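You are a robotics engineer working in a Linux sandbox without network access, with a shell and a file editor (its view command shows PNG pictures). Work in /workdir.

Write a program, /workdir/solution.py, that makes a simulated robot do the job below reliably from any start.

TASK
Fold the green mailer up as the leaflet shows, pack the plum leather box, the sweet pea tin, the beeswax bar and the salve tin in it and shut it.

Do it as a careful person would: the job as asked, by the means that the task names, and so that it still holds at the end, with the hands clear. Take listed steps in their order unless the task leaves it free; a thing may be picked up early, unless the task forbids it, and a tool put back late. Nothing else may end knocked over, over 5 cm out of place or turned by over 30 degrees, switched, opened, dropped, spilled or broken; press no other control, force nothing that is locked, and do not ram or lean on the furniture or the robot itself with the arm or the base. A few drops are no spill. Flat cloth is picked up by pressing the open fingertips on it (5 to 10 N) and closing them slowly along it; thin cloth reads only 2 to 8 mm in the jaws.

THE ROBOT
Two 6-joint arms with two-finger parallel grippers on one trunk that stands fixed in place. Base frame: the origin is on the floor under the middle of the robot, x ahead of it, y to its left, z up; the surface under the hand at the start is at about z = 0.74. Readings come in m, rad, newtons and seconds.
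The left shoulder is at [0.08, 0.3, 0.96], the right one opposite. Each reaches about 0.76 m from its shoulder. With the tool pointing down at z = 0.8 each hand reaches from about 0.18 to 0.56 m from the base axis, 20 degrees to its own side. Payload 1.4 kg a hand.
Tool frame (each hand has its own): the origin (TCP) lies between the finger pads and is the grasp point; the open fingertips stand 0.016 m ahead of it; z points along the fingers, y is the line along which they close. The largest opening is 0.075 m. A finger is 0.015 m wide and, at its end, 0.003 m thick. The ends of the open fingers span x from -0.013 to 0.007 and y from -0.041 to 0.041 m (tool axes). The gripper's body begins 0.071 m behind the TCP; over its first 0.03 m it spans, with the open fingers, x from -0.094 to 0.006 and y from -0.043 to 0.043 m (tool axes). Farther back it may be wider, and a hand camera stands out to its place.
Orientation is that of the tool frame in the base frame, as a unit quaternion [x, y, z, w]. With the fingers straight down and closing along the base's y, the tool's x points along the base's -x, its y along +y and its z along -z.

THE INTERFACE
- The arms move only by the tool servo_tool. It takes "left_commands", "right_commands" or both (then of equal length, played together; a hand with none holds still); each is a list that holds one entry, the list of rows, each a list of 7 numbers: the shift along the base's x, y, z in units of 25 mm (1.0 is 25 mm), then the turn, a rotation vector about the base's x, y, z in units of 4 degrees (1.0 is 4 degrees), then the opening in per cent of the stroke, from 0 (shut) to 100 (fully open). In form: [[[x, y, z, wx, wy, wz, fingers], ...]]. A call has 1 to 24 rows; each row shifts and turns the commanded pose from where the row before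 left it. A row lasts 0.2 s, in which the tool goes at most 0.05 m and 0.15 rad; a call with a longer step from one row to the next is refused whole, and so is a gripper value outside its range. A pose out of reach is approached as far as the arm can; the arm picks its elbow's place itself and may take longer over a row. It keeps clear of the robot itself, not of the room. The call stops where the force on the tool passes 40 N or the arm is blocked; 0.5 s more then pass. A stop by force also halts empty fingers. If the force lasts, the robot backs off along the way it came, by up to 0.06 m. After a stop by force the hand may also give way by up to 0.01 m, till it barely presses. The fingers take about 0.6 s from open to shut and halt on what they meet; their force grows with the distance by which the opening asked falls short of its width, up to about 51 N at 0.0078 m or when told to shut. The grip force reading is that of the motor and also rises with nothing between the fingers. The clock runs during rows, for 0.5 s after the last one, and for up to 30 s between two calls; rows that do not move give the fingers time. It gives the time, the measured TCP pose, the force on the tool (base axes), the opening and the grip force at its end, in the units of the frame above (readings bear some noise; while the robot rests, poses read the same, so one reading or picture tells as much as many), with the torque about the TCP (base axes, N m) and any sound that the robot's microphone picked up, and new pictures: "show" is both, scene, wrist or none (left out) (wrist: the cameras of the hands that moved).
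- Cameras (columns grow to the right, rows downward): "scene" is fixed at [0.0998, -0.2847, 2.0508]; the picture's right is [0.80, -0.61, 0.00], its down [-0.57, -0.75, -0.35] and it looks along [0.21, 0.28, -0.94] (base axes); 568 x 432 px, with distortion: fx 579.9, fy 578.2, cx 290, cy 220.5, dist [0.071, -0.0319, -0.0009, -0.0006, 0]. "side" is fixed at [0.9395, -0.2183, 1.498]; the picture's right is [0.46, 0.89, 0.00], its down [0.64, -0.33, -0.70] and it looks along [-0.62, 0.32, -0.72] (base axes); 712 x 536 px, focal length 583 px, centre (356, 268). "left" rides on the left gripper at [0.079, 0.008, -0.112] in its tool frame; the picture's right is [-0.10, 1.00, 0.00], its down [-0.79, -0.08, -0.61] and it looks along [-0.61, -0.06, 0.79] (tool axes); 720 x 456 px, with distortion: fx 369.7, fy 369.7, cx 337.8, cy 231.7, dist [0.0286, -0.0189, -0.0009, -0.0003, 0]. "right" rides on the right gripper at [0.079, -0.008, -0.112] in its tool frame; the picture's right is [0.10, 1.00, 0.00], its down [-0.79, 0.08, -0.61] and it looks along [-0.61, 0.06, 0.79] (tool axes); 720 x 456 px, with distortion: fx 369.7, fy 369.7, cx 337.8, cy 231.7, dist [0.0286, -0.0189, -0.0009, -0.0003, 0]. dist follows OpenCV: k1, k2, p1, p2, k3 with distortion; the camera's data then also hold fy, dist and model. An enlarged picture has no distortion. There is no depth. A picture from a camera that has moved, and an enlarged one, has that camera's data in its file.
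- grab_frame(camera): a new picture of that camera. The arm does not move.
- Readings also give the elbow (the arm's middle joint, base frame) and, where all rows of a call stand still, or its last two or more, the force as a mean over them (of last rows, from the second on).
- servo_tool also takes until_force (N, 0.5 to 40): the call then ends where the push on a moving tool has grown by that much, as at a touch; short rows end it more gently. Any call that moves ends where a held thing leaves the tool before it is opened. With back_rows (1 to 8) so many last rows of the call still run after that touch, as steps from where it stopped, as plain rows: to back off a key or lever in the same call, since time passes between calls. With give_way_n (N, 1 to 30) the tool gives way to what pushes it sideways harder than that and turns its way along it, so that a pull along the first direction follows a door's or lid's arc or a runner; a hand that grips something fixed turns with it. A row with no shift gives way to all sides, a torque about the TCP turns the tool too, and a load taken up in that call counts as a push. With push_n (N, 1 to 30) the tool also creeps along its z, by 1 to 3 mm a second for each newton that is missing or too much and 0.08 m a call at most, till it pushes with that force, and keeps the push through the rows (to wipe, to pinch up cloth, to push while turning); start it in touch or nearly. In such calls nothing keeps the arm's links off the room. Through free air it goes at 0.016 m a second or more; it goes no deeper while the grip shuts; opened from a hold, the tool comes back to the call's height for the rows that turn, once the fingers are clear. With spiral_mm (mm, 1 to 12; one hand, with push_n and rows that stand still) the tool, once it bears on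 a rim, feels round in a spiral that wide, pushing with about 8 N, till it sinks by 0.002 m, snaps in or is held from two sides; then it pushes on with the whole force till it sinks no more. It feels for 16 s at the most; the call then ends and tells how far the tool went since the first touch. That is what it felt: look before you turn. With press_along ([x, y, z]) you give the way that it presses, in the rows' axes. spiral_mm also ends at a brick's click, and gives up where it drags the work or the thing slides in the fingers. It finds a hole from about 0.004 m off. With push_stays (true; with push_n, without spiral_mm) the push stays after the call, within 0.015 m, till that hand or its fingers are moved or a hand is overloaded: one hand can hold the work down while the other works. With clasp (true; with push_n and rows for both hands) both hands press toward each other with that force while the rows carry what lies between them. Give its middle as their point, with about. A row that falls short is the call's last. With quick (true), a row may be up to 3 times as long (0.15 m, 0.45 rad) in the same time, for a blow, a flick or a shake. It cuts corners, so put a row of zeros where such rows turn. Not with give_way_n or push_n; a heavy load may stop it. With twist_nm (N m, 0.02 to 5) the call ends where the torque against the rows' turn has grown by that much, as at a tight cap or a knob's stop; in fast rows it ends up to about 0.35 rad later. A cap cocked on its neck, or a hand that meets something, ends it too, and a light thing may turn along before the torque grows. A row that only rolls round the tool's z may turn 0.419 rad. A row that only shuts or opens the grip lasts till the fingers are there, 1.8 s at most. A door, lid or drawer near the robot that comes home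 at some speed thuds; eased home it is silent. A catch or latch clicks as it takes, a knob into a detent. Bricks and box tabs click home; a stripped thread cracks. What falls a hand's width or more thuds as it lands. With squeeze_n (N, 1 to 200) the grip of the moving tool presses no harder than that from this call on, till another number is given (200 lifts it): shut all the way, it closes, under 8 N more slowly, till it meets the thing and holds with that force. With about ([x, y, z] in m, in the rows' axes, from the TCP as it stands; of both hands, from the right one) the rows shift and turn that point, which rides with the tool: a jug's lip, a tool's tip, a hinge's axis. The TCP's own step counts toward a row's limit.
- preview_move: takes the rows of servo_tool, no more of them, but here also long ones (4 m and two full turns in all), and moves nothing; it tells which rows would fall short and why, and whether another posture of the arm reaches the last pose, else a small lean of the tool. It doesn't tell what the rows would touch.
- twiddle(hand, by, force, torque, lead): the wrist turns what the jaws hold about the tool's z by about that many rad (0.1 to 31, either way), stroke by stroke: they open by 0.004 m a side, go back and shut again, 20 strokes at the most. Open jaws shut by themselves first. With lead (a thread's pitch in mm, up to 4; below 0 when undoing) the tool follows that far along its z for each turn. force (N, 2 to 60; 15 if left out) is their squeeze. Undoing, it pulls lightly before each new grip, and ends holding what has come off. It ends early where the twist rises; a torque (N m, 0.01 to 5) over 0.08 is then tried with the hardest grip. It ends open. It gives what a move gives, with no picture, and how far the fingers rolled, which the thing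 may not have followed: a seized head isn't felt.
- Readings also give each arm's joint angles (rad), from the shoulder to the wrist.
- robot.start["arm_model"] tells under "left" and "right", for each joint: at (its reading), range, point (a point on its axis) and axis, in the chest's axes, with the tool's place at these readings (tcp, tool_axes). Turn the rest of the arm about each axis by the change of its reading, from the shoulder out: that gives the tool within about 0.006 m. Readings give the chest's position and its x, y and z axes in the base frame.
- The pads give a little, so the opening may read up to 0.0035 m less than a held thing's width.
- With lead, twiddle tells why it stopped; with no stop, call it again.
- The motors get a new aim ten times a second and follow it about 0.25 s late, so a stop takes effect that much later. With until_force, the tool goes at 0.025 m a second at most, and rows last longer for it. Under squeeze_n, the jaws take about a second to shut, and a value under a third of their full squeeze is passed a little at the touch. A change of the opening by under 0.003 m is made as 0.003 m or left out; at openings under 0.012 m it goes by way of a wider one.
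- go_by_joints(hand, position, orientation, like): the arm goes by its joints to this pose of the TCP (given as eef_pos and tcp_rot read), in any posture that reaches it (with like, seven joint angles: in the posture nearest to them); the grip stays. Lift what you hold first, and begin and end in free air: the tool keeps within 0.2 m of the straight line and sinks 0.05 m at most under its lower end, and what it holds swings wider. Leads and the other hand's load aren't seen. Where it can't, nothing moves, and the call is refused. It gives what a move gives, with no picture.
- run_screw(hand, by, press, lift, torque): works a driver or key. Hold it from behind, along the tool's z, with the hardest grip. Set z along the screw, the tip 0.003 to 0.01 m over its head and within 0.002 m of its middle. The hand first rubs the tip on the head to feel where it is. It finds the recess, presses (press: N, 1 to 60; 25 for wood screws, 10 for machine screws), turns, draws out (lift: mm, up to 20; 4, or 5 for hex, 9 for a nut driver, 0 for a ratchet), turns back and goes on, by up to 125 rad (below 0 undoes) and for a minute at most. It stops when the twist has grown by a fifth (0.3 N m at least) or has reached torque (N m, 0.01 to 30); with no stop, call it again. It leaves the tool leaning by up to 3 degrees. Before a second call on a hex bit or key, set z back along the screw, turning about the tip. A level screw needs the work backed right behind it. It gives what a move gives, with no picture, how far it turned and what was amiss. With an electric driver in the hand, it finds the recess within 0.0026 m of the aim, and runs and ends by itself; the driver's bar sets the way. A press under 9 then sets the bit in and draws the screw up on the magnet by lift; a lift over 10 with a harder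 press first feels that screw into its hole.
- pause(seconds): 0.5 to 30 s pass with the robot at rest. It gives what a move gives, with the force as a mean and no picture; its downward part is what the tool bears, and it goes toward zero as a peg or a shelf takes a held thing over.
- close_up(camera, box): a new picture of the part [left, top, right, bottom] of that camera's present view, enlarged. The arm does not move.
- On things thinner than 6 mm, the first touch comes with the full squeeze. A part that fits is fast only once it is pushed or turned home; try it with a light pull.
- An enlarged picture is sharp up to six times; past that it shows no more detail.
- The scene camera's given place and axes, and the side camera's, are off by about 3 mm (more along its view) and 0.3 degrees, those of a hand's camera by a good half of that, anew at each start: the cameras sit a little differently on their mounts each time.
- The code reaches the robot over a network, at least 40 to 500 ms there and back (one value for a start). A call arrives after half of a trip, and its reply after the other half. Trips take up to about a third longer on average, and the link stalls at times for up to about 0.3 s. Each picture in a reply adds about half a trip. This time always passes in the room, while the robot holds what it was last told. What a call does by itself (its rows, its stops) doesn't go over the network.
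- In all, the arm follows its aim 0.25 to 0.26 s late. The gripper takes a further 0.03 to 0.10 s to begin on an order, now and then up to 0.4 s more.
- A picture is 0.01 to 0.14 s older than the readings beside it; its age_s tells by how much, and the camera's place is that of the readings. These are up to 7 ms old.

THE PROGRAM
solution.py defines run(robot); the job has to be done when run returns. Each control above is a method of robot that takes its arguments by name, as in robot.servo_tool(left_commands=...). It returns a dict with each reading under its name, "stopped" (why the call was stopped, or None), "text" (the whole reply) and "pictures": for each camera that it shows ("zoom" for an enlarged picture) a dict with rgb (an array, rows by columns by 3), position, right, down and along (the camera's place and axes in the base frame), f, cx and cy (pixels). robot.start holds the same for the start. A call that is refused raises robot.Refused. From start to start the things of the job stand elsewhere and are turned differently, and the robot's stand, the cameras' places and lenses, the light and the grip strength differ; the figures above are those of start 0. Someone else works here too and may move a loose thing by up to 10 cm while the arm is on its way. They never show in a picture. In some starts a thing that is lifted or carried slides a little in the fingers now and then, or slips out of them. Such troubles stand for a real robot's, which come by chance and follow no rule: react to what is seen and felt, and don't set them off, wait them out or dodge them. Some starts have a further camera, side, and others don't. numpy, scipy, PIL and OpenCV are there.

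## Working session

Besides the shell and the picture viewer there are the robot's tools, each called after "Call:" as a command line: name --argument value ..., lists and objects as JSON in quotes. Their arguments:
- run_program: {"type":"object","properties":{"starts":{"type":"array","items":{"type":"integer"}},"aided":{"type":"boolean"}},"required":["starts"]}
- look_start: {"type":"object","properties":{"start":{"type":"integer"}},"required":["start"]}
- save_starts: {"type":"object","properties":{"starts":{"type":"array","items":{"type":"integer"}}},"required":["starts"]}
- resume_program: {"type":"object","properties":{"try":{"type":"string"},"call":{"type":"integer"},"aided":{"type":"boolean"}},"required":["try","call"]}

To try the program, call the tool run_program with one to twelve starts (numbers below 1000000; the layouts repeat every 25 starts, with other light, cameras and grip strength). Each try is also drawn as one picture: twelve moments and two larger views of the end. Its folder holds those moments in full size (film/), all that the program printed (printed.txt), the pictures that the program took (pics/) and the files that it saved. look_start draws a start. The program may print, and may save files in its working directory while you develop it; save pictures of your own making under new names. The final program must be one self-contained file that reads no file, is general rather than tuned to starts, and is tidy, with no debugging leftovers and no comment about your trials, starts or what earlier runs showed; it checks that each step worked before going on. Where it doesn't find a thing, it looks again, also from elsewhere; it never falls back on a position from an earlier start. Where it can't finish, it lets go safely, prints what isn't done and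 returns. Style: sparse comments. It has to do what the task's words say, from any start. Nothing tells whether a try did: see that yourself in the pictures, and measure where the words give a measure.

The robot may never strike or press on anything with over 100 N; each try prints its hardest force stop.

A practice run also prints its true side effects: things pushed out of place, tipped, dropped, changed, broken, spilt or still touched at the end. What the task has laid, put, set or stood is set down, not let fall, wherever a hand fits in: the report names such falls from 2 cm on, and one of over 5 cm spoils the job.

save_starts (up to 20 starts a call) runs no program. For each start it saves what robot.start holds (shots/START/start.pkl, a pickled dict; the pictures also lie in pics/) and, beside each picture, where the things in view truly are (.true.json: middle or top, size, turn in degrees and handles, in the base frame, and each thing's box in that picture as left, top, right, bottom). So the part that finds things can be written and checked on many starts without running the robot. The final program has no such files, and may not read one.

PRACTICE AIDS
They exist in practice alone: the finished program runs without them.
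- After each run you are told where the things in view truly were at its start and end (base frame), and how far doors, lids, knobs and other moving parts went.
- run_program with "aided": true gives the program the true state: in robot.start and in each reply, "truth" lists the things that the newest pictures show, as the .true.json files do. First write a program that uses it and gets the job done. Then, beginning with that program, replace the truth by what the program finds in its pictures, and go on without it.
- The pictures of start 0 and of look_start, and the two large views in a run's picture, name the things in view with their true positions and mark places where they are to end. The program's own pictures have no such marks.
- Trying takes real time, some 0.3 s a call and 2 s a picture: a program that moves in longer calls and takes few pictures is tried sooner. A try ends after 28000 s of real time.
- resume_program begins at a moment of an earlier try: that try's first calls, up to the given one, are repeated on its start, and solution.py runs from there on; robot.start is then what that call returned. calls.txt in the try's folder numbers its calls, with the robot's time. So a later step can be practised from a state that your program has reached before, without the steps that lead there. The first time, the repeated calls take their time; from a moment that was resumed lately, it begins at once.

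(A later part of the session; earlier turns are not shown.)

```bash
cd /workdir; sed -n 1,330p src/g_work.py
```

```text
def facing(z, x):
    z = unit(z)
    x = unit(x - z * (z @ x))
    return np.c_[x, np.cross(z, x), z]


def by_tip(R, point, tip=TIP):
    return pose(R, point - R @ tip)


def palm_down(T):
    """The poses lowered till the palm rests on a side wall."""
    return shifted(T, np.multiply.outer(TABLE_Z + 0.075 - T[..., 2, :] @ (*PALM, 1), EZ))


def crease(fold, angle, rest):
    """About the torque that holds a crease at this angle."""
    return PANELS[fold].length * (0.75 + angle / 400) * min((angle - rest) / (12 + 0.8 * max(rest, 0)), 1)


def rest_after(angle):
    return 0.58 * (angle - 12)


DIRECTIONS = np.array([unit(d) for d in product((-1, -0.4, 0, 0.4, 1), repeat=3) if max(map(abs, d)) == 1])
HOLD, CLAMP, BRIDGE, SQUEEZE, SPAN = 20, 14, 22, 28, 0.07
ROUTES = ((0.02, 12), (0.008, 150), (0.002, 150))
# Rolling a side: angles of its two top creases, the fingertip's place on the inner wall, tilt, push, drag, the outer finger's place.
ROLL = ((23, 9, 36, 11, 2, 0.5, 200), (30, 9, 26, 11, 3, 1, 200), (55, 9, 24, 11, 3.6, 0.5, 200), (80, 10, 24, 12, 4.3, 0.5, 200),
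        (95, 18, 24, 12, 4.6, 1, 132), (93, 42, 29, 9, 4.3, 2, 126), (92, 62, 38, 4, 3.5, 2, 118), (90, 77, 46, 0, 3, 2, 115),
        (90, 84, 49, 0, 1, 1, 114))
SIDES = {hand: [f'{hand} {name}' for name in ('outer', 'top', 'inner')] for hand in HANDS}
HOLDING = np.array([rot(EZ, rad(turn)) @ DOWN @ rot(EY, rad(lean)) for turn in range(0, 360, 30) for lean in (-12, 0, 12, 24)])
PARKED = {hand: Aim(pose(facing(-EZ, np.array([-0.5, s, 0])), (0.31, 0.3 * s, 0.93)), 0.04) for hand, s in SIDE.items()}


class Plan:
    """A stroke of one hand from a free entry on, with the pose in which the other hand holds the mailer down."""

    def __init__(self, cost, hand, entry, path, hold=None):
        self.cost, self.hand, self.entry, self.path, self.hold = cost, hand, entry, path, hold


class Key:
    """A moment of a stroke across a crease. The fingertip's place and its push are given outward and up."""

    def __init__(self, state, tip, tilt, gap, push):
        self.state, self.tip, self.tilt, self.gap, self.push = state, np.array(tip), tilt, gap, push


def dearer(plan, by):
    if plan:
        plan.cost += by
    return plan


def cheapest(plans, good=10):
    """The first plan that is good enough, else the best, else None."""
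    found = []
    for plan in filter(None, plans):
        found.append(plan)
        if plan.cost < good:
            break
    return min(found, key=lambda plan: plan.cost, default=None)


def best_plan(plans, what, good=10):
    plan = cheapest(plans, good)
    if not plan:
        raise NoPlan(f'no hand can get at the {what}')
    return plan


class Hands(Sight):
    """Travel through free space, and holding the mailer.

    The holding hand either presses it down, or has a grip: on an 'ear', the 'front', both 'ears', a 'side' or the 'back'."""

    holding, grip, way_out = None, None, None

    def fences(self):
        """Boxes round the leaflet and the neighbouring workplace; an item that lies there shows that they end sooner."""
        for T, _ in self.things.values():
            x, y, _ = T[:3, 3] - self.home
            if x > 0.3 and abs(y) > 0.12:
                self.bounds[int(y > 0)] = min(self.bounds[int(y > 0)], abs(y) - 0.06)
            self.bounds[2] = max(self.bounds[2], 0.075 - y)
            self.bounds[3] = max(self.bounds[3], (0.055 - y) * (x > 0.16))
        right, left, far, near = self.bounds
        leaflet = pose(rot(EY, rad(27)), self.home + 0.335 * EX) @ pose(p=(0.1, (left - right) / 2, 0.1))
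        neighbours = [(pose(p=self.home + (x + 0.4, -0.2 - y, 0)), np.array([0.4, 0.2, height]))
                      for x, y, height in ((-0.3, far, 0.15), (0.19, near, 0.045), (0.28, near, 0.11))]
        return [(leaflet, np.array([0.1, (left + right) / 2, 0.26])), *neighbours]

    def space(self, changes=None, without=()):
        panels = {name: T for name, T in self.belief.poses(changes).items() if name not in without}
        return Space(self.belief, panels, self.fences() + [box for name, box in self.things.items() if name not in without], self.cargo)

    def grips(self, hand):
        return self.holding == hand and self.grip is not None

    def hold(self, hand, way_out, grip=None):
        self.let_go()
        self.holding, self.way_out, self.grip = hand, way_out, grip

    def room(self, hand, changes=None, without=(), alone=False):
        """The space of a working hand, beside the other one where that grips a wall or is to be parked."""
        other, space = OTHER[hand], self.space(changes, without)
        aim = self.arms[other].aim if self.grips(other) else PARKED[other] if alone else None
        return space.beside(other, aim.T, aim.gap, aim.push) if aim else space

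    def way(self, hand, start, goal, space):
        """Aims along a clear way. The jaws change their opening on the way, or else travel with the smaller one."""
        wide, small = (choice((start, goal), key=lambda aim: aim.gap) for choice in (max, min))
        choices = [{start.gap, goal.gap}]
        if wide.gap > small.gap and all(space.cost(hand, wide.T[None], gap)[0] < 30 for gap in steps(small.gap, wide.gap, 0.01)[:-1]):
            choices.append({small.gap})
        for ask, gaps in product(ROUTES, choices):
            poses = route(hand, start.T, goal.T, gaps, space, *ask)
            if poses:
                near = sum(space.cost(hand, np.array(poses), max(gaps), extra) > 30 for extra in (0.022, 0.04, 0.06))
                pace = 0.45 + 0.3 * np.max([np.pad(near, 2)[k:k + len(poses)] for k in (1, 2, 3)], 0)
                first, last = (gap if gap in gaps else small.gap for gap in (start.gap, goal.gap))
                way = [Aim(T, last if k > len(poses) // 3 else first, rows=pace[k]) for k, T in enumerate(poses)]
                return [Aim(start.T, first, rows=3)] * int(first != start.gap) + way + [Aim(goal.T, goal.gap, rows=0.01 if last == goal.gap else 3)]

    def ways(self, goals):
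        """Clear ways for the hands, taken in the order given, or None."""
        now, ways, alone = {hand: arm.aim for hand, arm in self.arms.items()}, {}, self.space()
        for hand, goal in goals.items():
            other = now[OTHER[hand]]
            space = alone.beside(OTHER[hand], other.T, other.gap, other.push)
            if space.cost(hand, goal.T[None], goal.gap)[0] > alone.cost(hand, goal.T[None], goal.gap)[0] + TIGHT:
                return None
            ways[hand], now[hand] = self.way(hand, now[hand], goal, space), goal
            if not ways[hand]:
                return None
        return ways

    def together(self, ways):
        balls = []
        for hand, way in ways.items():
            at = spread(self.arms[hand].aim, way, 0.045, 0.135)[1]
            balls.append(body(hand, self.belief.joints(hand, np.array([at(t).T for t in np.arange(1, 20) / 20])), STROKE, COARSE))
        return apart(*balls).min() > ARM_MARGIN

    def arrange(self, goals, last=False):
        """Bring the hands to these aims through free space."""
        goals = {hand: goal for hand, goal in goals.items()
                 if max(*distance(self.arms[hand].aim.T, goal.T), abs(self.arms[hand].aim.gap - goal.gap)) > 1e-4}
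        if not goals:
            return
        if self.holding in goals:
            self.let_go()
        ways = self.ways(goals) or len(goals) > 1 and self.ways(dict(reversed(goals.items())))
        if not ways:
            if last:
                raise Failure('there is no clear way for the hands')
            self.arrange({hand: Aim(PARKED[hand].T, 0) if hand in self.cargo else PARKED[hand]
                          for hand in HANDS if hand in goals or not self.grips(hand)}, True)
            return self.arrange(goals, True)
        for batch in [ways] if len(ways) > 1 and self.together(ways) else [dict([way]) for way in ways.items()]:
            self.move(batch, 0.045, 0.135, carrying=bool(self.cargo))
            astray = [hand for hand in batch if np.any(np.greater(distance(self.arms[hand].T, self.arms[hand].aim.T), (0.025, rad(9))))]
            for hand in astray:
                self.realign(hand)
            if astray:
                raise Stopped('a hand has not got to its place')

    def alone(self, hand, goal):
        """Bring a hand to this aim, and the other out of its way unless it has a grip."""
        other = OTHER[hand]
        self.arrange({hand: goal} if self.grips(other) else {other: PARKED[other], hand: goal})

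    def way_off(self, hand, T, gap, space):
        """The nearest free pose to which a hand gets straight from where it touches."""
        lengths = np.arange(0.007, 0.08, 0.007)
        poses = pose(p=DIRECTIONS[:, None] * lengths[:, None]) @ T
        pierced = space.pierced(hand, np.concatenate([[[T]] * len(poses), poses], 1), gap)
        best = np.argsort(space.cost(hand, poses[:, 1], gap, 0.009) + 1e4 * pierced[:, 3])[:36]
        poses = poses[best]
        cost = space.cost(hand, poses.reshape(-1, 4, 4), gap, 0.009).reshape(poses.shape[:2]) + 1e4 * pierced[best]
        tips = space.room((poses[..., :3, :] @ (*TIP, 1)).reshape(-1, 3), 0.018).reshape(cost.shape)
        cost += 0.2 * (1000 * np.maximum(0.018 - tips, 0)) ** 2
        total = np.cumsum(cost, 1) / 4 + 6 * cost + 400 * lengths + 3 * (poses[:, -1:, :3, 3] - T[:3, 3]) @ T[:3, 2] / lengths[-1]
        return poses[:, 2:].reshape(-1, 4, 4)[total[:, 2:].argmin()]

    def holder(self, hand, names, spaces, points, pushes):
        """The best pose in which an open hand holds the mailer down against these pushes, its lack of room and its drawbacks."""
        M, poses = self.belief.M, self.belief.poses()
        grid = np.array([(x, y, CARD) for x in np.arange(-0.05, 0.26, 0.025) for y in np.arange(-0.224, 0.23, 0.032)])
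        T = M @ by_tip(HOLDING[None], grid[:, None]).reshape(-1, 4, 4)
        if self.holding == hand:
            T = np.r_[T, [self.arms[hand].aim.T]]
        for jaw in (1, -1):
            tips = T[:, :3] @ (0, jaw * SPAN / 2, TIP[2], 1)
            T = T[np.min([PANELS[name].beyond(apply(inv(poses[name]), tips)[:, :2]) for name in names], 0) < -0.009]
        twist = np.abs(np.cross(T[:, None, :3, 3] - points, pushes)[..., 2]).max(1)
        wish = (twist / 0.12) ** 2 + (deg(np.arccos(-T[:, 2, 2])) / 8) ** 2 + 4 * np.any(T != self.arms[hand].aim.T, (1, 2))
        strokes = np.stack([pose(p=0.03 * EZ) @ T] + [T] * len(spaces), 1)
        best, worst = choose(hand, strokes, [Station(spaces[0], SPAN)] + [Station(space, SPAN, -HOLD * EZ) for space in spaces], wish)
        return T[best], worst, wish[best]

    def held(self, cost, hand, entry, path, states, supports=('floor',)):
        """The plan for a stroke through these states with a hold by the other hand, or None."""
        if self.grips(OTHER[hand]):
            return Plan(cost, hand, entry, path)
        spaces = [self.space(state).beside(hand, aim.T, aim.gap, aim.push) for state, aim in zip(states, path)]
        points, pushes = np.array([apply(aim.T, TIP) for aim in path]), np.array([aim.push for aim in path])
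        hold, tight, drawback = self.holder(OTHER[hand], supports, spaces, points, pushes)
        log('   plan', hand, round(cost), round(tight), round(drawback, 1), (apply(inv(self.belief.M), hold[:3, 3]) * 1000).round())
        return Plan(cost + tight + drawback, hand, entry, path, hold) if tight < TIGHT else None

    def begin(self, plan):
        """Go to the plan's entry, hold the mailer down, look from close by and move the plan to where the mailer is seen."""
        other, before = OTHER[plan.hand], self.belief.M
        if plan.hold is None:
            self.alone(plan.hand, plan.entry)
        elif self.holding == other and np.all(plan.hold == self.arms[other].aim.T):
            self.arrange({plan.hand: plan.entry})
        else:
            self.arrange({plan.hand: plan.entry, other: Aim(shifted(plan.hold, 0.03 * EZ), SPAN)})
        if plan.hold is not None and self.holding != other:
            self.arrange({other: Aim(shifted(plan.hold, 0.03 * EZ), SPAN)})
            self.move({other: [Aim(shifted(plan.hold, 0.009 * EZ))]}, 0.012)
            self.touch({other: [Aim(plan.hold), Aim(plan.hold, SPAN, -2 * EZ, 3), Aim(plan.hold, SPAN, -HOLD * EZ)]})
            self.hold(other, 0.03 * EZ)
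        self.glance(plan.hand)
        shift, turn = distance(self.belief.M, before)
        if shift > 0.012 or turn > rad(5):
            raise Failure('the mailer has moved')
        change = self.belief.M @ inv(before)
        return [Aim(change @ aim.T, aim.gap, change[:3, :3] @ aim.push) for aim in plan.path]

    def touch(self, paths):
        """A slow move into contact; a force stop at the first touch is no harm."""
        try:
            self.move(paths, 0.003)
        except Stopped:
            self.move(paths, 0.002)

    def let_go(self):
        hand = self.holding
        if hand:
            T, self.holding, self.grip = self.arms[hand].aim.T, None, None
            if self.arms[hand].aim.gap < 0.005:
                self.move({hand: [Aim(T, push=-EZ / 2)]})
                self.arms[hand].contact = TIP
                self.move({hand: [Aim(T, min(self.arms[hand].gap + 0.024, STROKE))]}, squeeze_n=200)
                self.move({hand: [Aim(shifted(T, self.way_out))]}, 0.018)
            else:
                self.move({hand: [Aim(T, push=-2 * EZ), Aim(shifted(T, 0.005 * EZ), rows=1.5), Aim(shifted(T, self.way_out))]}, 0.02)
            self.arms[hand].contact = TIP

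    def slide(self, goal):
        """Drag the mailer to this pose by the wall that is gripped, if the hand can."""
        hand, M = self.holding, self.belief.M
        places = [between(M, goal, share) for share in steps(0, 1, 0.25)]
        path = np.array([place @ inv(M) @ self.arms[hand].aim.T for place in places])
        costs = [self.room(hand, {'floor': place}, PANELS, True).cost(hand, T[None], 0.01, push=-CLAMP * EZ)[0] for place, T in zip(places, path)]
        log('   slide', hand, np.round(costs))
        if max(costs) < costs[0] + TIGHT:
            self.arrange({OTHER[hand]: PARKED[OTHER[hand]]})
            self.move({hand: [Aim(T, 0, -1.5 * EZ) for T in path]}, 0.012, 0.06)
            self.move({hand: [Aim(path[-1], 0, -CLAMP * EZ, 3)]})
            self.way_out = goal[:3, :3] @ M[:3, :3].T @ self.way_out
            self.belief.put(goal, 0.006)
            self.look()

    def creased(self, fold, angle):
        self.belief.set(fold, max(self.belief[fold][0], rad(rest_after(angle))), rad(4 + angle / 25))


class Work(Hands):
    """The strokes that fold the card."""

    def edge_keys(self, fold, name, spot, way, finger, angles, force, depth, tilt, gap, bend=()):
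        """Keys that push a panel's edge up; force, depth, tilt and gap are tables over the angle."""
        keys, start, sunk = [], angles[0], None
        for angle in angles:
            state = {fold: angle, **{other: max(self.belief.angles[other], min(0.8 * (angle - start), most)) for other, most in zip(bend, (24, 11))}}
            edge = apply(panel_poses(np.eye(4), {**self.belief.angles, **state})[name], spot)
            u, z, sunk = edge @ way, edge[2], min(edge[2], 0.015) if sunk is None else sunk
            push, deep, lean, wide = (np.interp(angle, *table) for table in (force, depth, tilt, gap))
            need = crease(fold, angle, start)
            lift = max((need - push * z) / max(u - PANELS[fold].point @ way, 0.01), -0.3 * push)
            deep, lean = max(deep / 1000, sunk), rad(lean)
            u += (finger < 0) * (0.003 + 0.107 * deep) - deep * np.sin(lean)
            keys.append(Key(state, (u, max(z - deep * np.cos(lean), 0)), deg(lean), wide / 1000, (-push, lift)))
        return keys

    def plan_across(self, hand, way, finger, keys, places, leans, touched, supports=('floor',), signs=(1, -1), after=None):
        """The best stroke through the keys by the outer (1) or the inner (-1) finger.

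        Places along the crease and pairs of first and last sideways leans come with what each costs."""
        M, first = self.belief.M, keys[0]
        out, along = M[:3, :3] @ way, M[:3, :3] @ np.cross(EZ, way)
        keys = [Key(first.state, first.tip + offset, first.tilt, first.gap, (0, 0)) for offset in ((0.011, 0.035), (0.011, 0))] + keys
        shares = np.clip((np.array([max(key.state.values()) + sum(key.state.values()) for key in keys]) - 50) / 90, 0, 1)
        strokes, wish = [], []
        for (place, dislike), sign, (start, end, strain) in product(places, signs, leans):
            strokes.append([])
            wish.append(dislike + strain)
            for key, share in zip(keys, shares):
                lean = start + share * (end - start)
                R = rot(along, rad(key.tilt)) @ rot(out, rad(lean)) @ facing(-EZ, sign * along)
                tip = TIP + (0.006 * np.clip(-sign * lean / 4, -1, 1) * (1 - share), finger * sign * key.gap / 2, 0)
                strokes[-1].append(by_tip(R, M[:3, 3] + key.tip[0] * out + place * along + key.tip[1] * EZ, tip))
        pushes = [key.push[0] * out + key.push[1] * EZ for key in keys]
        stations = [Station(self.room(hand, key.state, touched * (k > 1)), key.gap, push) for k, (key, push) in enumerate(zip(keys, pushes))]
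        wish = np.array(wish) + (after(hand, np.array(strokes)[:, -1]) if after else 0)
        best, worst = choose(hand, np.array(strokes), stations, wish)
        log('   across', hand, round(worst), round(wish[best], 1), str(list(product(places, signs, leans))[best]).replace('np.float64', ''))
        if worst < TIGHT:
            entry, *path = (Aim(T, key.gap, push) for T, key, push in zip(strokes[best], keys, pushes))
            return self.held(worst + wish[best], hand, entry, path, [key.state for key in keys[1:]], supports)

    def meet(self, plan):
        """Set a finger against the edge; returns the rest of the stroke, moved to where the edge was felt."""
        hand, (beside, edge, *arc) = plan.hand, self.begin(plan)
        out = unit(beside.T[:3, 3] - edge.T[:3, 3])
        down = -2 * EZ * (apply(beside.T, TIP)[2] < TABLE_Z + 0.006)
        self.move({hand: [Aim(shifted(beside.T, 0.008 * EZ))]}, 0.012)
        self.settle([hand], 0.004)
        self.touch({hand: [Aim(beside.T, push=down)]})
        if not down.any():
            return [edge, *arc]
        self.move({hand: [Aim(edge.T, push=0.75 * down), Aim(edge.T, push=edge.push + down / 2)]}, 0.005)
```

```bash
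cd /workdir; sed -n 330,640p src/g_work.py
```

```text
        self.move({hand: [Aim(edge.T, push=0.75 * down), Aim(edge.T, push=edge.push + down / 2)]}, 0.005)
        miss = self.arms[hand].T[:3, 3] - edge.T[:3, 3]
        log('   miss', (miss @ self.belief.M[:3, :3] * 1000).round(1))
        if abs(miss @ out) < 0.011:
            return [Aim(shifted(aim.T, miss), aim.gap, aim.push) for aim in arc]

    def leave(self, hand, out):
        T = self.arms[hand].aim.T
        self.move({hand: [Aim(shifted(T, d * out + h * EZ)) for d, h in ((0.003, 0), (0.014, 0.012), (0.014, 0.03))]}, 0.015)

    def plan_pry(self, hand, wall):
        ear, way = f'{hand} {wall} ear', SIDE[hand] * EY
        keys = self.edge_keys(ear, ear, 0.1666 * way, way, 1, steps(0, 44, 9), ((0, 44), (5, 4.4)), ([0], [0]), ([0], [5]), ([0], [50]))
        places = [(SIDE[hand] * PANELS[wall].axis[1] * x, 0) for x in mm(88, 96, 104)]
        return self.plan_across(hand, way, 1, keys, places, [(a, a, (a / 3) ** 2) for a in range(-12, 13, 4)], [ear], ('floor', wall))

    def pry(self, plan, fold):
        """Lift a flat panel by the friction of a finger pad against its edge."""
        arc = self.meet(plan)
        if arc:
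            self.belief.loosen(fold, rad(15))
            self.move({plan.hand: arc}, 0.009)
            self.report()
        self.leave(plan.hand, SIDE[plan.hand] * self.belief.M[:3, 1])

    def plan_grip(self, hand):
        """A grip on the front wall, from its present slant to upright."""
        M, s, now = self.belief.M, SIDE[hand], self.belief.angles['front']
        axis, angles = (PANELS['front'].point, EY), steps(max(now, min(now + 25, 62)), 87, 12)
        strokes, wish = [], []
        for y, lean in product((45, 60, 75), (8, 16, 24)):
            upright = by_tip(rot(EX, -s * rad(lean)) @ facing(-EZ, s * EY), mm(-66.5, s * y, 41))
            arc = [hinge(*axis, rad(a - 90)) @ upright for a in angles]
            first = by_tip(arc[0][:3, :3], apply(hinge(*axis, rad(now - 90)) @ upright, TIP))
            strokes.append(M @ [shifted(first, -0.05 * first[:3, 2]), first, *arc])
            wish.append(((y - 60) / 10) ** 2 + ((lean - 16) / 5) ** 2)
        stations = [Station(self.room(hand, None, without, True), 0.04) for without in ([], ['front'])]
        stations += [Station(self.space({'front': a}, ['front']), 0, -CLAMP * EZ * (a > 86)) for a in angles]
        best, worst = choose(hand, np.array(strokes), stations, wish)
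        log('   grip', hand, round(worst), best)
        if worst < TIGHT:
            entry, first, *arc = strokes[best]
            return Plan(worst, hand, Aim(entry, 0.04), [Aim(first, 0.04)] + [Aim(T, 0, -3 * EZ) for T in arc])

    def grip_front(self, plan):
        """Grip the front wall and stand it upright; this hand then holds the mailer."""
        hand, (first, shut, *arc) = plan.hand, self.begin(plan)
        self.move({hand: [Aim(shifted(first.T, -0.03 * first.T[:3, 2]))]}, 0.012)
        self.settle([hand], 0.004)
        self.move({hand: [first]}, 0.012)
        self.move({hand: [Aim(first.T, 0.018), Aim(shut.T, 0, -EZ, 3)]}, rest=2, squeeze_n=40)
        self.let_go()
        self.arrange({OTHER[hand]: PARKED[OTHER[hand]]}, True)
        self.move({hand: arc + [Aim(arc[-1].T, 0, -CLAMP * EZ)]}, 0.008, 0.06)
        self.hold(hand, -0.045 * arc[-1].T[:3, 2], 'front')
        self.belief.set('front', rad(87), rad(3))

    def plan_bridge(self, hand):
        """The open fingers' slanted edges laid across both ears of one side, which holds the front and the back upright."""
        s, ear, now = SIDE[hand], f'{hand} back ear', self.belief.angles['back']
        angles, ears, gap = steps(now, 92, 10), [ear, f'{hand} front ear'], 0.067
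        frames = [self.belief.poses({'back': a})[ear] for a in angles]
        options, strokes = list(product((36, 40, 45, 50), (-0.01, 0, 0.012), (-10, 0, 10))), []
        for lean, along, turn in options:
            R = self.belief.M[:3, :3] @ rot(EZ, rad(turn)) @ rot(EX, -s * rad(lean)) @ facing(-EZ, -s * EY)
            bar = SLANT + along * unit((-88, 0, -73)) + EY * np.sign(R[:, 1] @ self.belief.M[:3, 0]) * (gap / 2 + 0.0025)
            path = [by_tip(R, apply(frame, mm(129.5, s * 134, 1.4)), bar) for frame in frames]
            strokes.append([shifted(path[0], 0.03 * EZ), *path])
        pushes = [-crease('back', a, now - 3) / 0.029 * frame[:3, 0] for a, frame in zip(angles, frames)]
        stations = [Station(self.room(hand), gap)] + [Station(self.room(hand, {'back': a}, ears), gap, push) for a, push in zip(angles, pushes)]
        stations[-1].push = -BRIDGE * EZ
        best, worst = choose(hand, np.array(strokes), stations, [((lean - 41) / 4) ** 2 + (along / 0.008) ** 2 + (turn / 4) ** 2 for lean, along, turn in options])
        log('   bridge', hand, round(worst), options[best])
        if worst < TIGHT:
            entry, *path = strokes[best]
            return Plan(worst, hand, Aim(entry, gap), [Aim(T, gap, push) for T, push in zip(path, pushes)])

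    def bridge(self, plan):
        hand, path = plan.hand, self.begin(plan)
        self.arms[hand].contact = SLANT
        self.move({hand: [Aim(shifted(path[0].T, 0.008 * EZ))]}, 0.012)
        self.settle([hand], 0.004)
        self.belief.loosen('back', rad(15))
        self.move({hand: path + [Aim(path[-1].T, push=-BRIDGE * EZ, rows=3)]}, 0.006)
        self.report()
        self.hold(hand, 0.03 * EZ, 'ears')
        self.belief.set('front', rad(87), rad(2))
        self.belief.set('back', rad(88), rad(2))

    def draw_walls(self, front, back):
        """Turn the front and the back inward by these angles, with the jaws that bridge their ears."""
        aim = self.arms[self.holding].aim
        T = shifted(aim.T, 0.00055 * (front - back) * self.belief.M[:3, 0])
        self.move({self.holding: [Aim(T, np.clip(aim.gap - 0.0011 * (front + back), 0.054, STROKE), aim.push, 3)]})
        for wall, angle in (('front', front), ('back', back)):
            self.belief.set(wall, self.belief[wall][0] + rad(0.8 * angle), rad(2))

    def plan_flap(self, hand, force, tilt):
        outer, top, inner = SIDES[hand]
        way = SIDE[hand] * EY
        keys = self.edge_keys(outer, inner, 0.2483 * way, way, 1, (0, 4, 9, 16, 24, 33, 44, 56), ((10, 35, 60), (force, 2.8, 1.5)),
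                              ((24, 56), (0, 12)), ([0], [tilt]), ([0], [60]), (top, inner))
        leans = [(-SIDE[hand] * a, -SIDE[hand] * b, (a / 3) ** 2 + ((b - a) / 12) ** 2) for a in range(-4, 13, 4) for b in range(-8, 33, 8)]
        return self.plan_across(hand, way, 1, keys, [(x, 0) for x in mm(-16, -8, 0, 8, 16)], leans, SIDES[hand])

    def plan_side(self, hand):
        outer, top, inner = SIDES[hand]
        way = SIDE[hand] * EY
        keys = self.edge_keys(outer, inner, 0.2483 * way, way, -1, steps(self.belief.angles[outer], 80, 12), ((35, 60), (2.2, 1.4)),
                              ([0], [24]), ([0], [11]), ((35, 70), (52, 70)), (top, inner))
        for first, second, radius, tilt, force, drag, outside in ROLL:
            state = {outer: 90, top: first, inner: second}
            frame = panel_poses(np.eye(4), state)[inner]
            tip = apply(frame, (0.1831 + radius / 1000) * way)
            u, push = tip @ way + 0.003 * (first < 70), force * frame[:3, 2] + drag * frame[:3, :3] @ way
            keys.append(Key(state, (u, tip[2]), tilt, min(outside / 1000 - u, 0.07), (min(push @ way, 0), push[2])))
        places = [(-SIDE[hand] * x, ((x - 0.02) / 0.008) ** 2) for x in mm(12, 20, 27, 34)]
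        leans = [(-SIDE[hand] * a, -SIDE[hand] * b, ((b - a) / 12) ** 2 + ((b - 42) / 3) ** 2) for a in range(0, 33, 8) for b in (39, 42, 45)]
        touched = [outer, top, inner, f'{hand} front ear', f'{hand} back ear']
        return self.plan_across(hand, way, -1, keys, places, leans, touched, signs=[SIDE[hand]], after=self.cramp)

    def cramp(self, hand, T):
        """How much the robot's stand is in the way of a press with the palm from these poses."""
        q = self.belief.joints(hand, palm_down(T))
        room = stand_room(*body(hand, q + give(hand, q, -26 * EZ, PALM), 0.01, COARSE))
        return np.minimum((500 * np.maximum(STAND_MARGIN - room, 0)) ** 2, 60)

    def roll_side(self, plan):
        """Pry a side up, roll its inner wall over and squeeze it home; this hand then grips the side."""
        hand, arc = plan.hand, self.meet(plan)
        out = SIDE[hand] * self.belief.M[:3, 1]
        if not arc:
            return self.leave(hand, out)
        for fold in SIDES[hand]:
            self.belief.loosen(fold, rad(25))
        self.move({hand: arc[:-4]}, 0.012)
        self.report()
        self.move({hand: arc[-4:]}, 0.007)
        self.report()
        self.seat(hand)

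    def pinch(self, hand, squeeze):
        """Shut the jaws on a side wall; returns the pose into which the wall has drawn them."""
        arm, across = self.arms[hand], self.belief.M[:3, 1]
        self.move({hand: [Aim(arm.aim.T, 0)]}, rest=2, squeeze_n=squeeze)
        return shifted(arm.aim.T, across * ((arm.T - arm.aim.T)[:3, 3] @ across))

    def seat(self, hand):
        """Pinch a rolled side shut and press its tabs home with the palm; this hand then grips the side."""
        arm, clicks = self.arms[hand], self.clicks
        for name, angle in zip(SIDES[hand], (90, 90, 80)):
            self.belief.set(name, rad(angle), rad(4))
        T = arm.aim.T
        try:
            for force in (14, 26, 30, 30):
                T = self.pinch(hand, 50) if force > 14 else T
                if arm.gap < 0.005:
                    break
                self.report()
                low, arm.contact = palm_down(T), PALM
                self.bear(hand, [Aim(T, 0, rows=2), Aim(low, 0, -10 * EZ, 4)], force, squeeze_n=6)
                self.report()
                if self.clicks >= clicks + 2:
                    break
                self.move({hand: [Aim(low, 0, -2 * EZ), Aim(T, 0, rows=2)]})
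        finally:
            if self.clicks == clicks:
                arm.contact = TIP
                self.move({hand: [Aim(T, 0.04, rows=3), Aim(shifted(T, 0.03 * EZ)), Aim(shifted(T, 0.1 * EZ), SPAN)]}, 0.015, squeeze_n=200)
                for name in SIDES[hand]:
                    self.belief.set(name, rad(rest_after(90)), rad(10))
            else:
                self.belief.lock(SIDES[hand])
        if self.clicks > clicks:
            self.bear(hand, [Aim(low, 0, -8 * EZ, 2)], CLAMP, squeeze_n=30)
            self.hold(hand, 0.075 * EZ, 'side')

    def bear(self, hand, path, force, **options):
        """Follow a path and press down at its end, with as much of this force as the robot allows."""
        for force in range(force, 9, -4):
            with suppress(TooNear, Stopped):
                return self.move({hand: path + [Aim(path[-1].T, push=-force * EZ, rows=max(0.25 * force - 2, 1))]}, 0.004, rest=2, **options)

    def plan_astride(self, hand):
        """The open jaws lowered over a folded side wall."""
        options = list(product((42, 34, 50, 26, 58), (-12, -24, 0, -36)))
        poses = self.belief.M @ np.array([by_tip(rot(EY, -rad(lean)) @ DOWN, mm(x, SIDE[hand] * 104.5, 42)) for lean, x in options])
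        strokes = np.stack([pose(p=0.05 * EZ) @ poses, poses, poses], 1)
        stations = [Station(self.room(hand), 0.036), Station(self.room(hand, None, SIDES[hand]), 0.036),
                    Station(self.space(None, SIDES[hand] + [f'{hand} wing']), 0.01, -CLAMP * EZ)]
        best, worst = choose(hand, strokes, stations, [abs(lean - 41) / 5 + abs(x + 14) / 10 for lean, x in options])
        log('   astride', hand, round(worst), options[best])
        if worst < TIGHT:
            return Plan(worst, hand, Aim(strokes[best, 0], 0.036), [Aim(poses[best], 0.036)])

    def grip_side(self, hand):
        """Hold the box by a side wall."""
        if not (self.holding == hand and self.grip == 'side'):
            self.let_go()
            aim, = self.begin(best_plan([self.plan_astride(hand)], 'side wall'))
            self.move({hand: [Aim(shifted(aim.T, 0.04 * EZ), rows=2), aim]}, 0.012)
            T = self.pinch(hand, 35)
            self.hold(hand, 0.05 * EZ, 'side')
            if self.arms[hand].gap < 0.004:
                self.let_go()
                raise Failure('the grip missed the side wall')
            self.move({hand: [Aim(T, 0, -CLAMP * EZ, 3)]})

    def plan_hoist(self, hand, wall, states):
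        """A grip on both edges of a raised ear that takes its wall through these states."""
        s, frames = SIDE[hand], np.array([self.belief.poses(state)[wall] for state in states])
        options = list(product((1, -1), range(-8, 49, 8)))
        grips = [by_tip(rot(EX, -s * rad(lean)) @ facing(-EZ, x * EY), mm(-100 * PANELS[wall].axis[1], s * (133 - lean / 6), 3.3 + 0.1 * abs(lean)))
                 for x, lean in options]
        strokes = np.array([[frames[0] @ shifted(T, 0.04 * EZ), *(frames @ T), frames[-1] @ T @ pose(p=-0.025 * EZ)] for T in grips])
        stations = [Station(self.room(hand, alone=True), STROKE)]
        stations += [Station(self.room(hand, state, [f'{hand} {wall} ear'], True), 0.064) for state in states + states[-1:]]
        best, worst = choose(hand, strokes, stations, [(lean / 12) ** 2 for _, lean in options])
        log('   hoist', hand, wall, round(max(state[wall] for state in states)), round(worst), options[best])
        if worst < TIGHT:
            entry, *path, _ = strokes[best]
            plan = Plan(worst, hand, Aim(entry, STROKE), [Aim(T, STROKE, -1.3 * EZ) for T in path])
            plan.states = states
            return plan

    def hoist(self, plan):
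        hand, (grip, *arc) = plan.hand, self.begin(plan)
        up = unit((plan.entry.T - plan.path[0].T)[:3, 3])
        self.move({hand: [Aim(shifted(grip.T, 0.022 * up))]}, 0.012)
        self.settle([hand], 0.003)
        self.move({hand: [Aim(shifted(grip.T, 0.007 * up))]}, 0.008)
        self.touch({hand: [Aim(grip.T, push=-EZ)]})
        self.move({hand: [Aim(grip.T, 0, -EZ)]}, rest=2, squeeze_n=SQUEEZE)
        self.hold(hand, -0.04 * grip.T[:3, 2], 'ear')
        if self.arms[hand].gap < 0.05:
            raise Failure('the grip missed the ear')
        self.move({hand: [Aim(B.T, 0, B.push, 0.01 + 3 * np.allclose(A.T, B.T)) for A, B in zip((grip, *arc), arc)]}, 0.01, 0.08)
        self.way_out = -0.04 * arc[-1].T[:3, 2]
        self.report()

    def behind(self, hand, names, spot, frame):
        """Puts the shut fingers, however they are turned, against the panels' outer face with their tips at the spot."""
        centres, radii, jaws = FINE[hand]
        near = np.flatnonzero((jaws != 0) & (centres[:, 2] > -0.03))
        centres, radii = centres[near] - TIP, radii[near]

        def place(R):
            X = centres @ R.transpose(0, 2, 1) @ frame[:3, :3]
            flat = (X[..., :2] + spot[:2]).reshape(-1, 2)
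            over = np.min([PANELS[name].beyond(flat) for name in names], 0).reshape(X.shape[:2]) < 0.003
            sink = np.where(over, X[..., 2] + radii, 0).max(1)
            points = apply(frame, spot) - sink[:, None] * frame[:3, 2]
            return by_tip(R, points), (sink / 0.003) ** 2 + 8 * (1 + R[:, 2, 2]) ** 2 + 4 * (1 - R[:, :, 2] @ frame[:3, 2])

        return place

    def under_wing(self, hand, T, gap, space):
        """A free pose from which the fingertips pass well under the wing's edge."""
        s, frame = SIDE[hand], self.belief.poses()[f'{hand} wing']
        options = list(product((195, 210, 225), (170, 178), (-12, -15), (0, 6, 12, 18)))
        poses = np.array([by_tip(rot(frame[:3, 0], s * rad(dip)) @ T[:3, :3], apply(frame, mm(x, s * y, z))) for x, y, z, dip in options])
        return poses[np.argmin(space.cost(hand, poses, gap, 0.004) + [dip / 3 + x / 10 + y / 4 + z for x, y, z, dip in options])]

    def plan_push(self, hand, names, spots, states, supports=('floor',), press=0, way_in=None):
        frames = [self.belief.poses(state)[names[0]] for state in states]
        spots, stations, other = np.broadcast_to(spots, (len(states), 3)), [], OTHER[hand]
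        for k, (state, frame, spot) in enumerate(zip(states, frames, spots)):
            fold, angle = next(iter(state.items()))
            lever = np.linalg.norm(np.cross(spot - PANELS[fold].point, PANELS[fold].axis))
            push = crease(fold, angle, states[0][fold]) / lever * frame[:3, 2] - press * (k == len(states) - 1) * EZ
            stations.append(Station(self.room(hand, state), 0, push, self.behind(hand, names, spot, frame)))
        path, worst = steer(hand, stations)
        for again in (True, False):
            if worst > TIGHT:
                log('   steer', hand, worst)
                return None
            aims = [Aim(T, 0, station.push) for T, station in zip(path, stations)]
            plan = self.held(worst, hand, None, aims, states, supports)
            if plan:
                space = self.room(hand) if plan.hold is None else self.space().beside(other, plan.hold, SPAN, -HOLD * EZ)
                plan.entry, plan.states = Aim((way_in or self.way_off)(hand, path[0], 0, space), 0), states
                return plan
            if again:
                points, pushes = np.array([T[:3, 3] for T in path]), np.array([station.push for station in stations])
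                guess = [station.space.beside(hand, by_tip(facing(f[:3, 2] * 0.3 - EZ - 0.7 * SIDE[hand] * EY, -EX), p), 0)
                         for station, f, p in zip(stations, frames, points)]
                hold = self.holder(other, supports, guess, points, pushes)[0]
                for station in stations:
                    station.space = station.space.beside(other, hold, SPAN, -HOLD * EZ)
                path, worst = steer(hand, stations)

    def push(self, plan):
        """Fold through the plan's states with shut fingertips."""
        hand, path = plan.hand, self.begin(plan)
        fold, angle = next(iter(plan.states[-1].items()))
        self.move({hand: path[:1]}, 0.008)
        self.belief.loosen(fold, rad(30))
        self.move({hand: path[1:]}, 0.014)
        self.report()
        self.creased(fold, angle)
        rests, other = self.belief.angles, self.arms[OTHER[hand]].aim
        back = [aim.T for aim, state in zip(path, plan.states) if state[fold] > rests[fold] - 25]
        off = self.way_off(hand, back[0], 0, self.space().beside(OTHER[hand], other.T, other.gap, other.push))
        self.move({hand: [Aim(T) for T in back[::-1] + [off]]}, 0.025)
```

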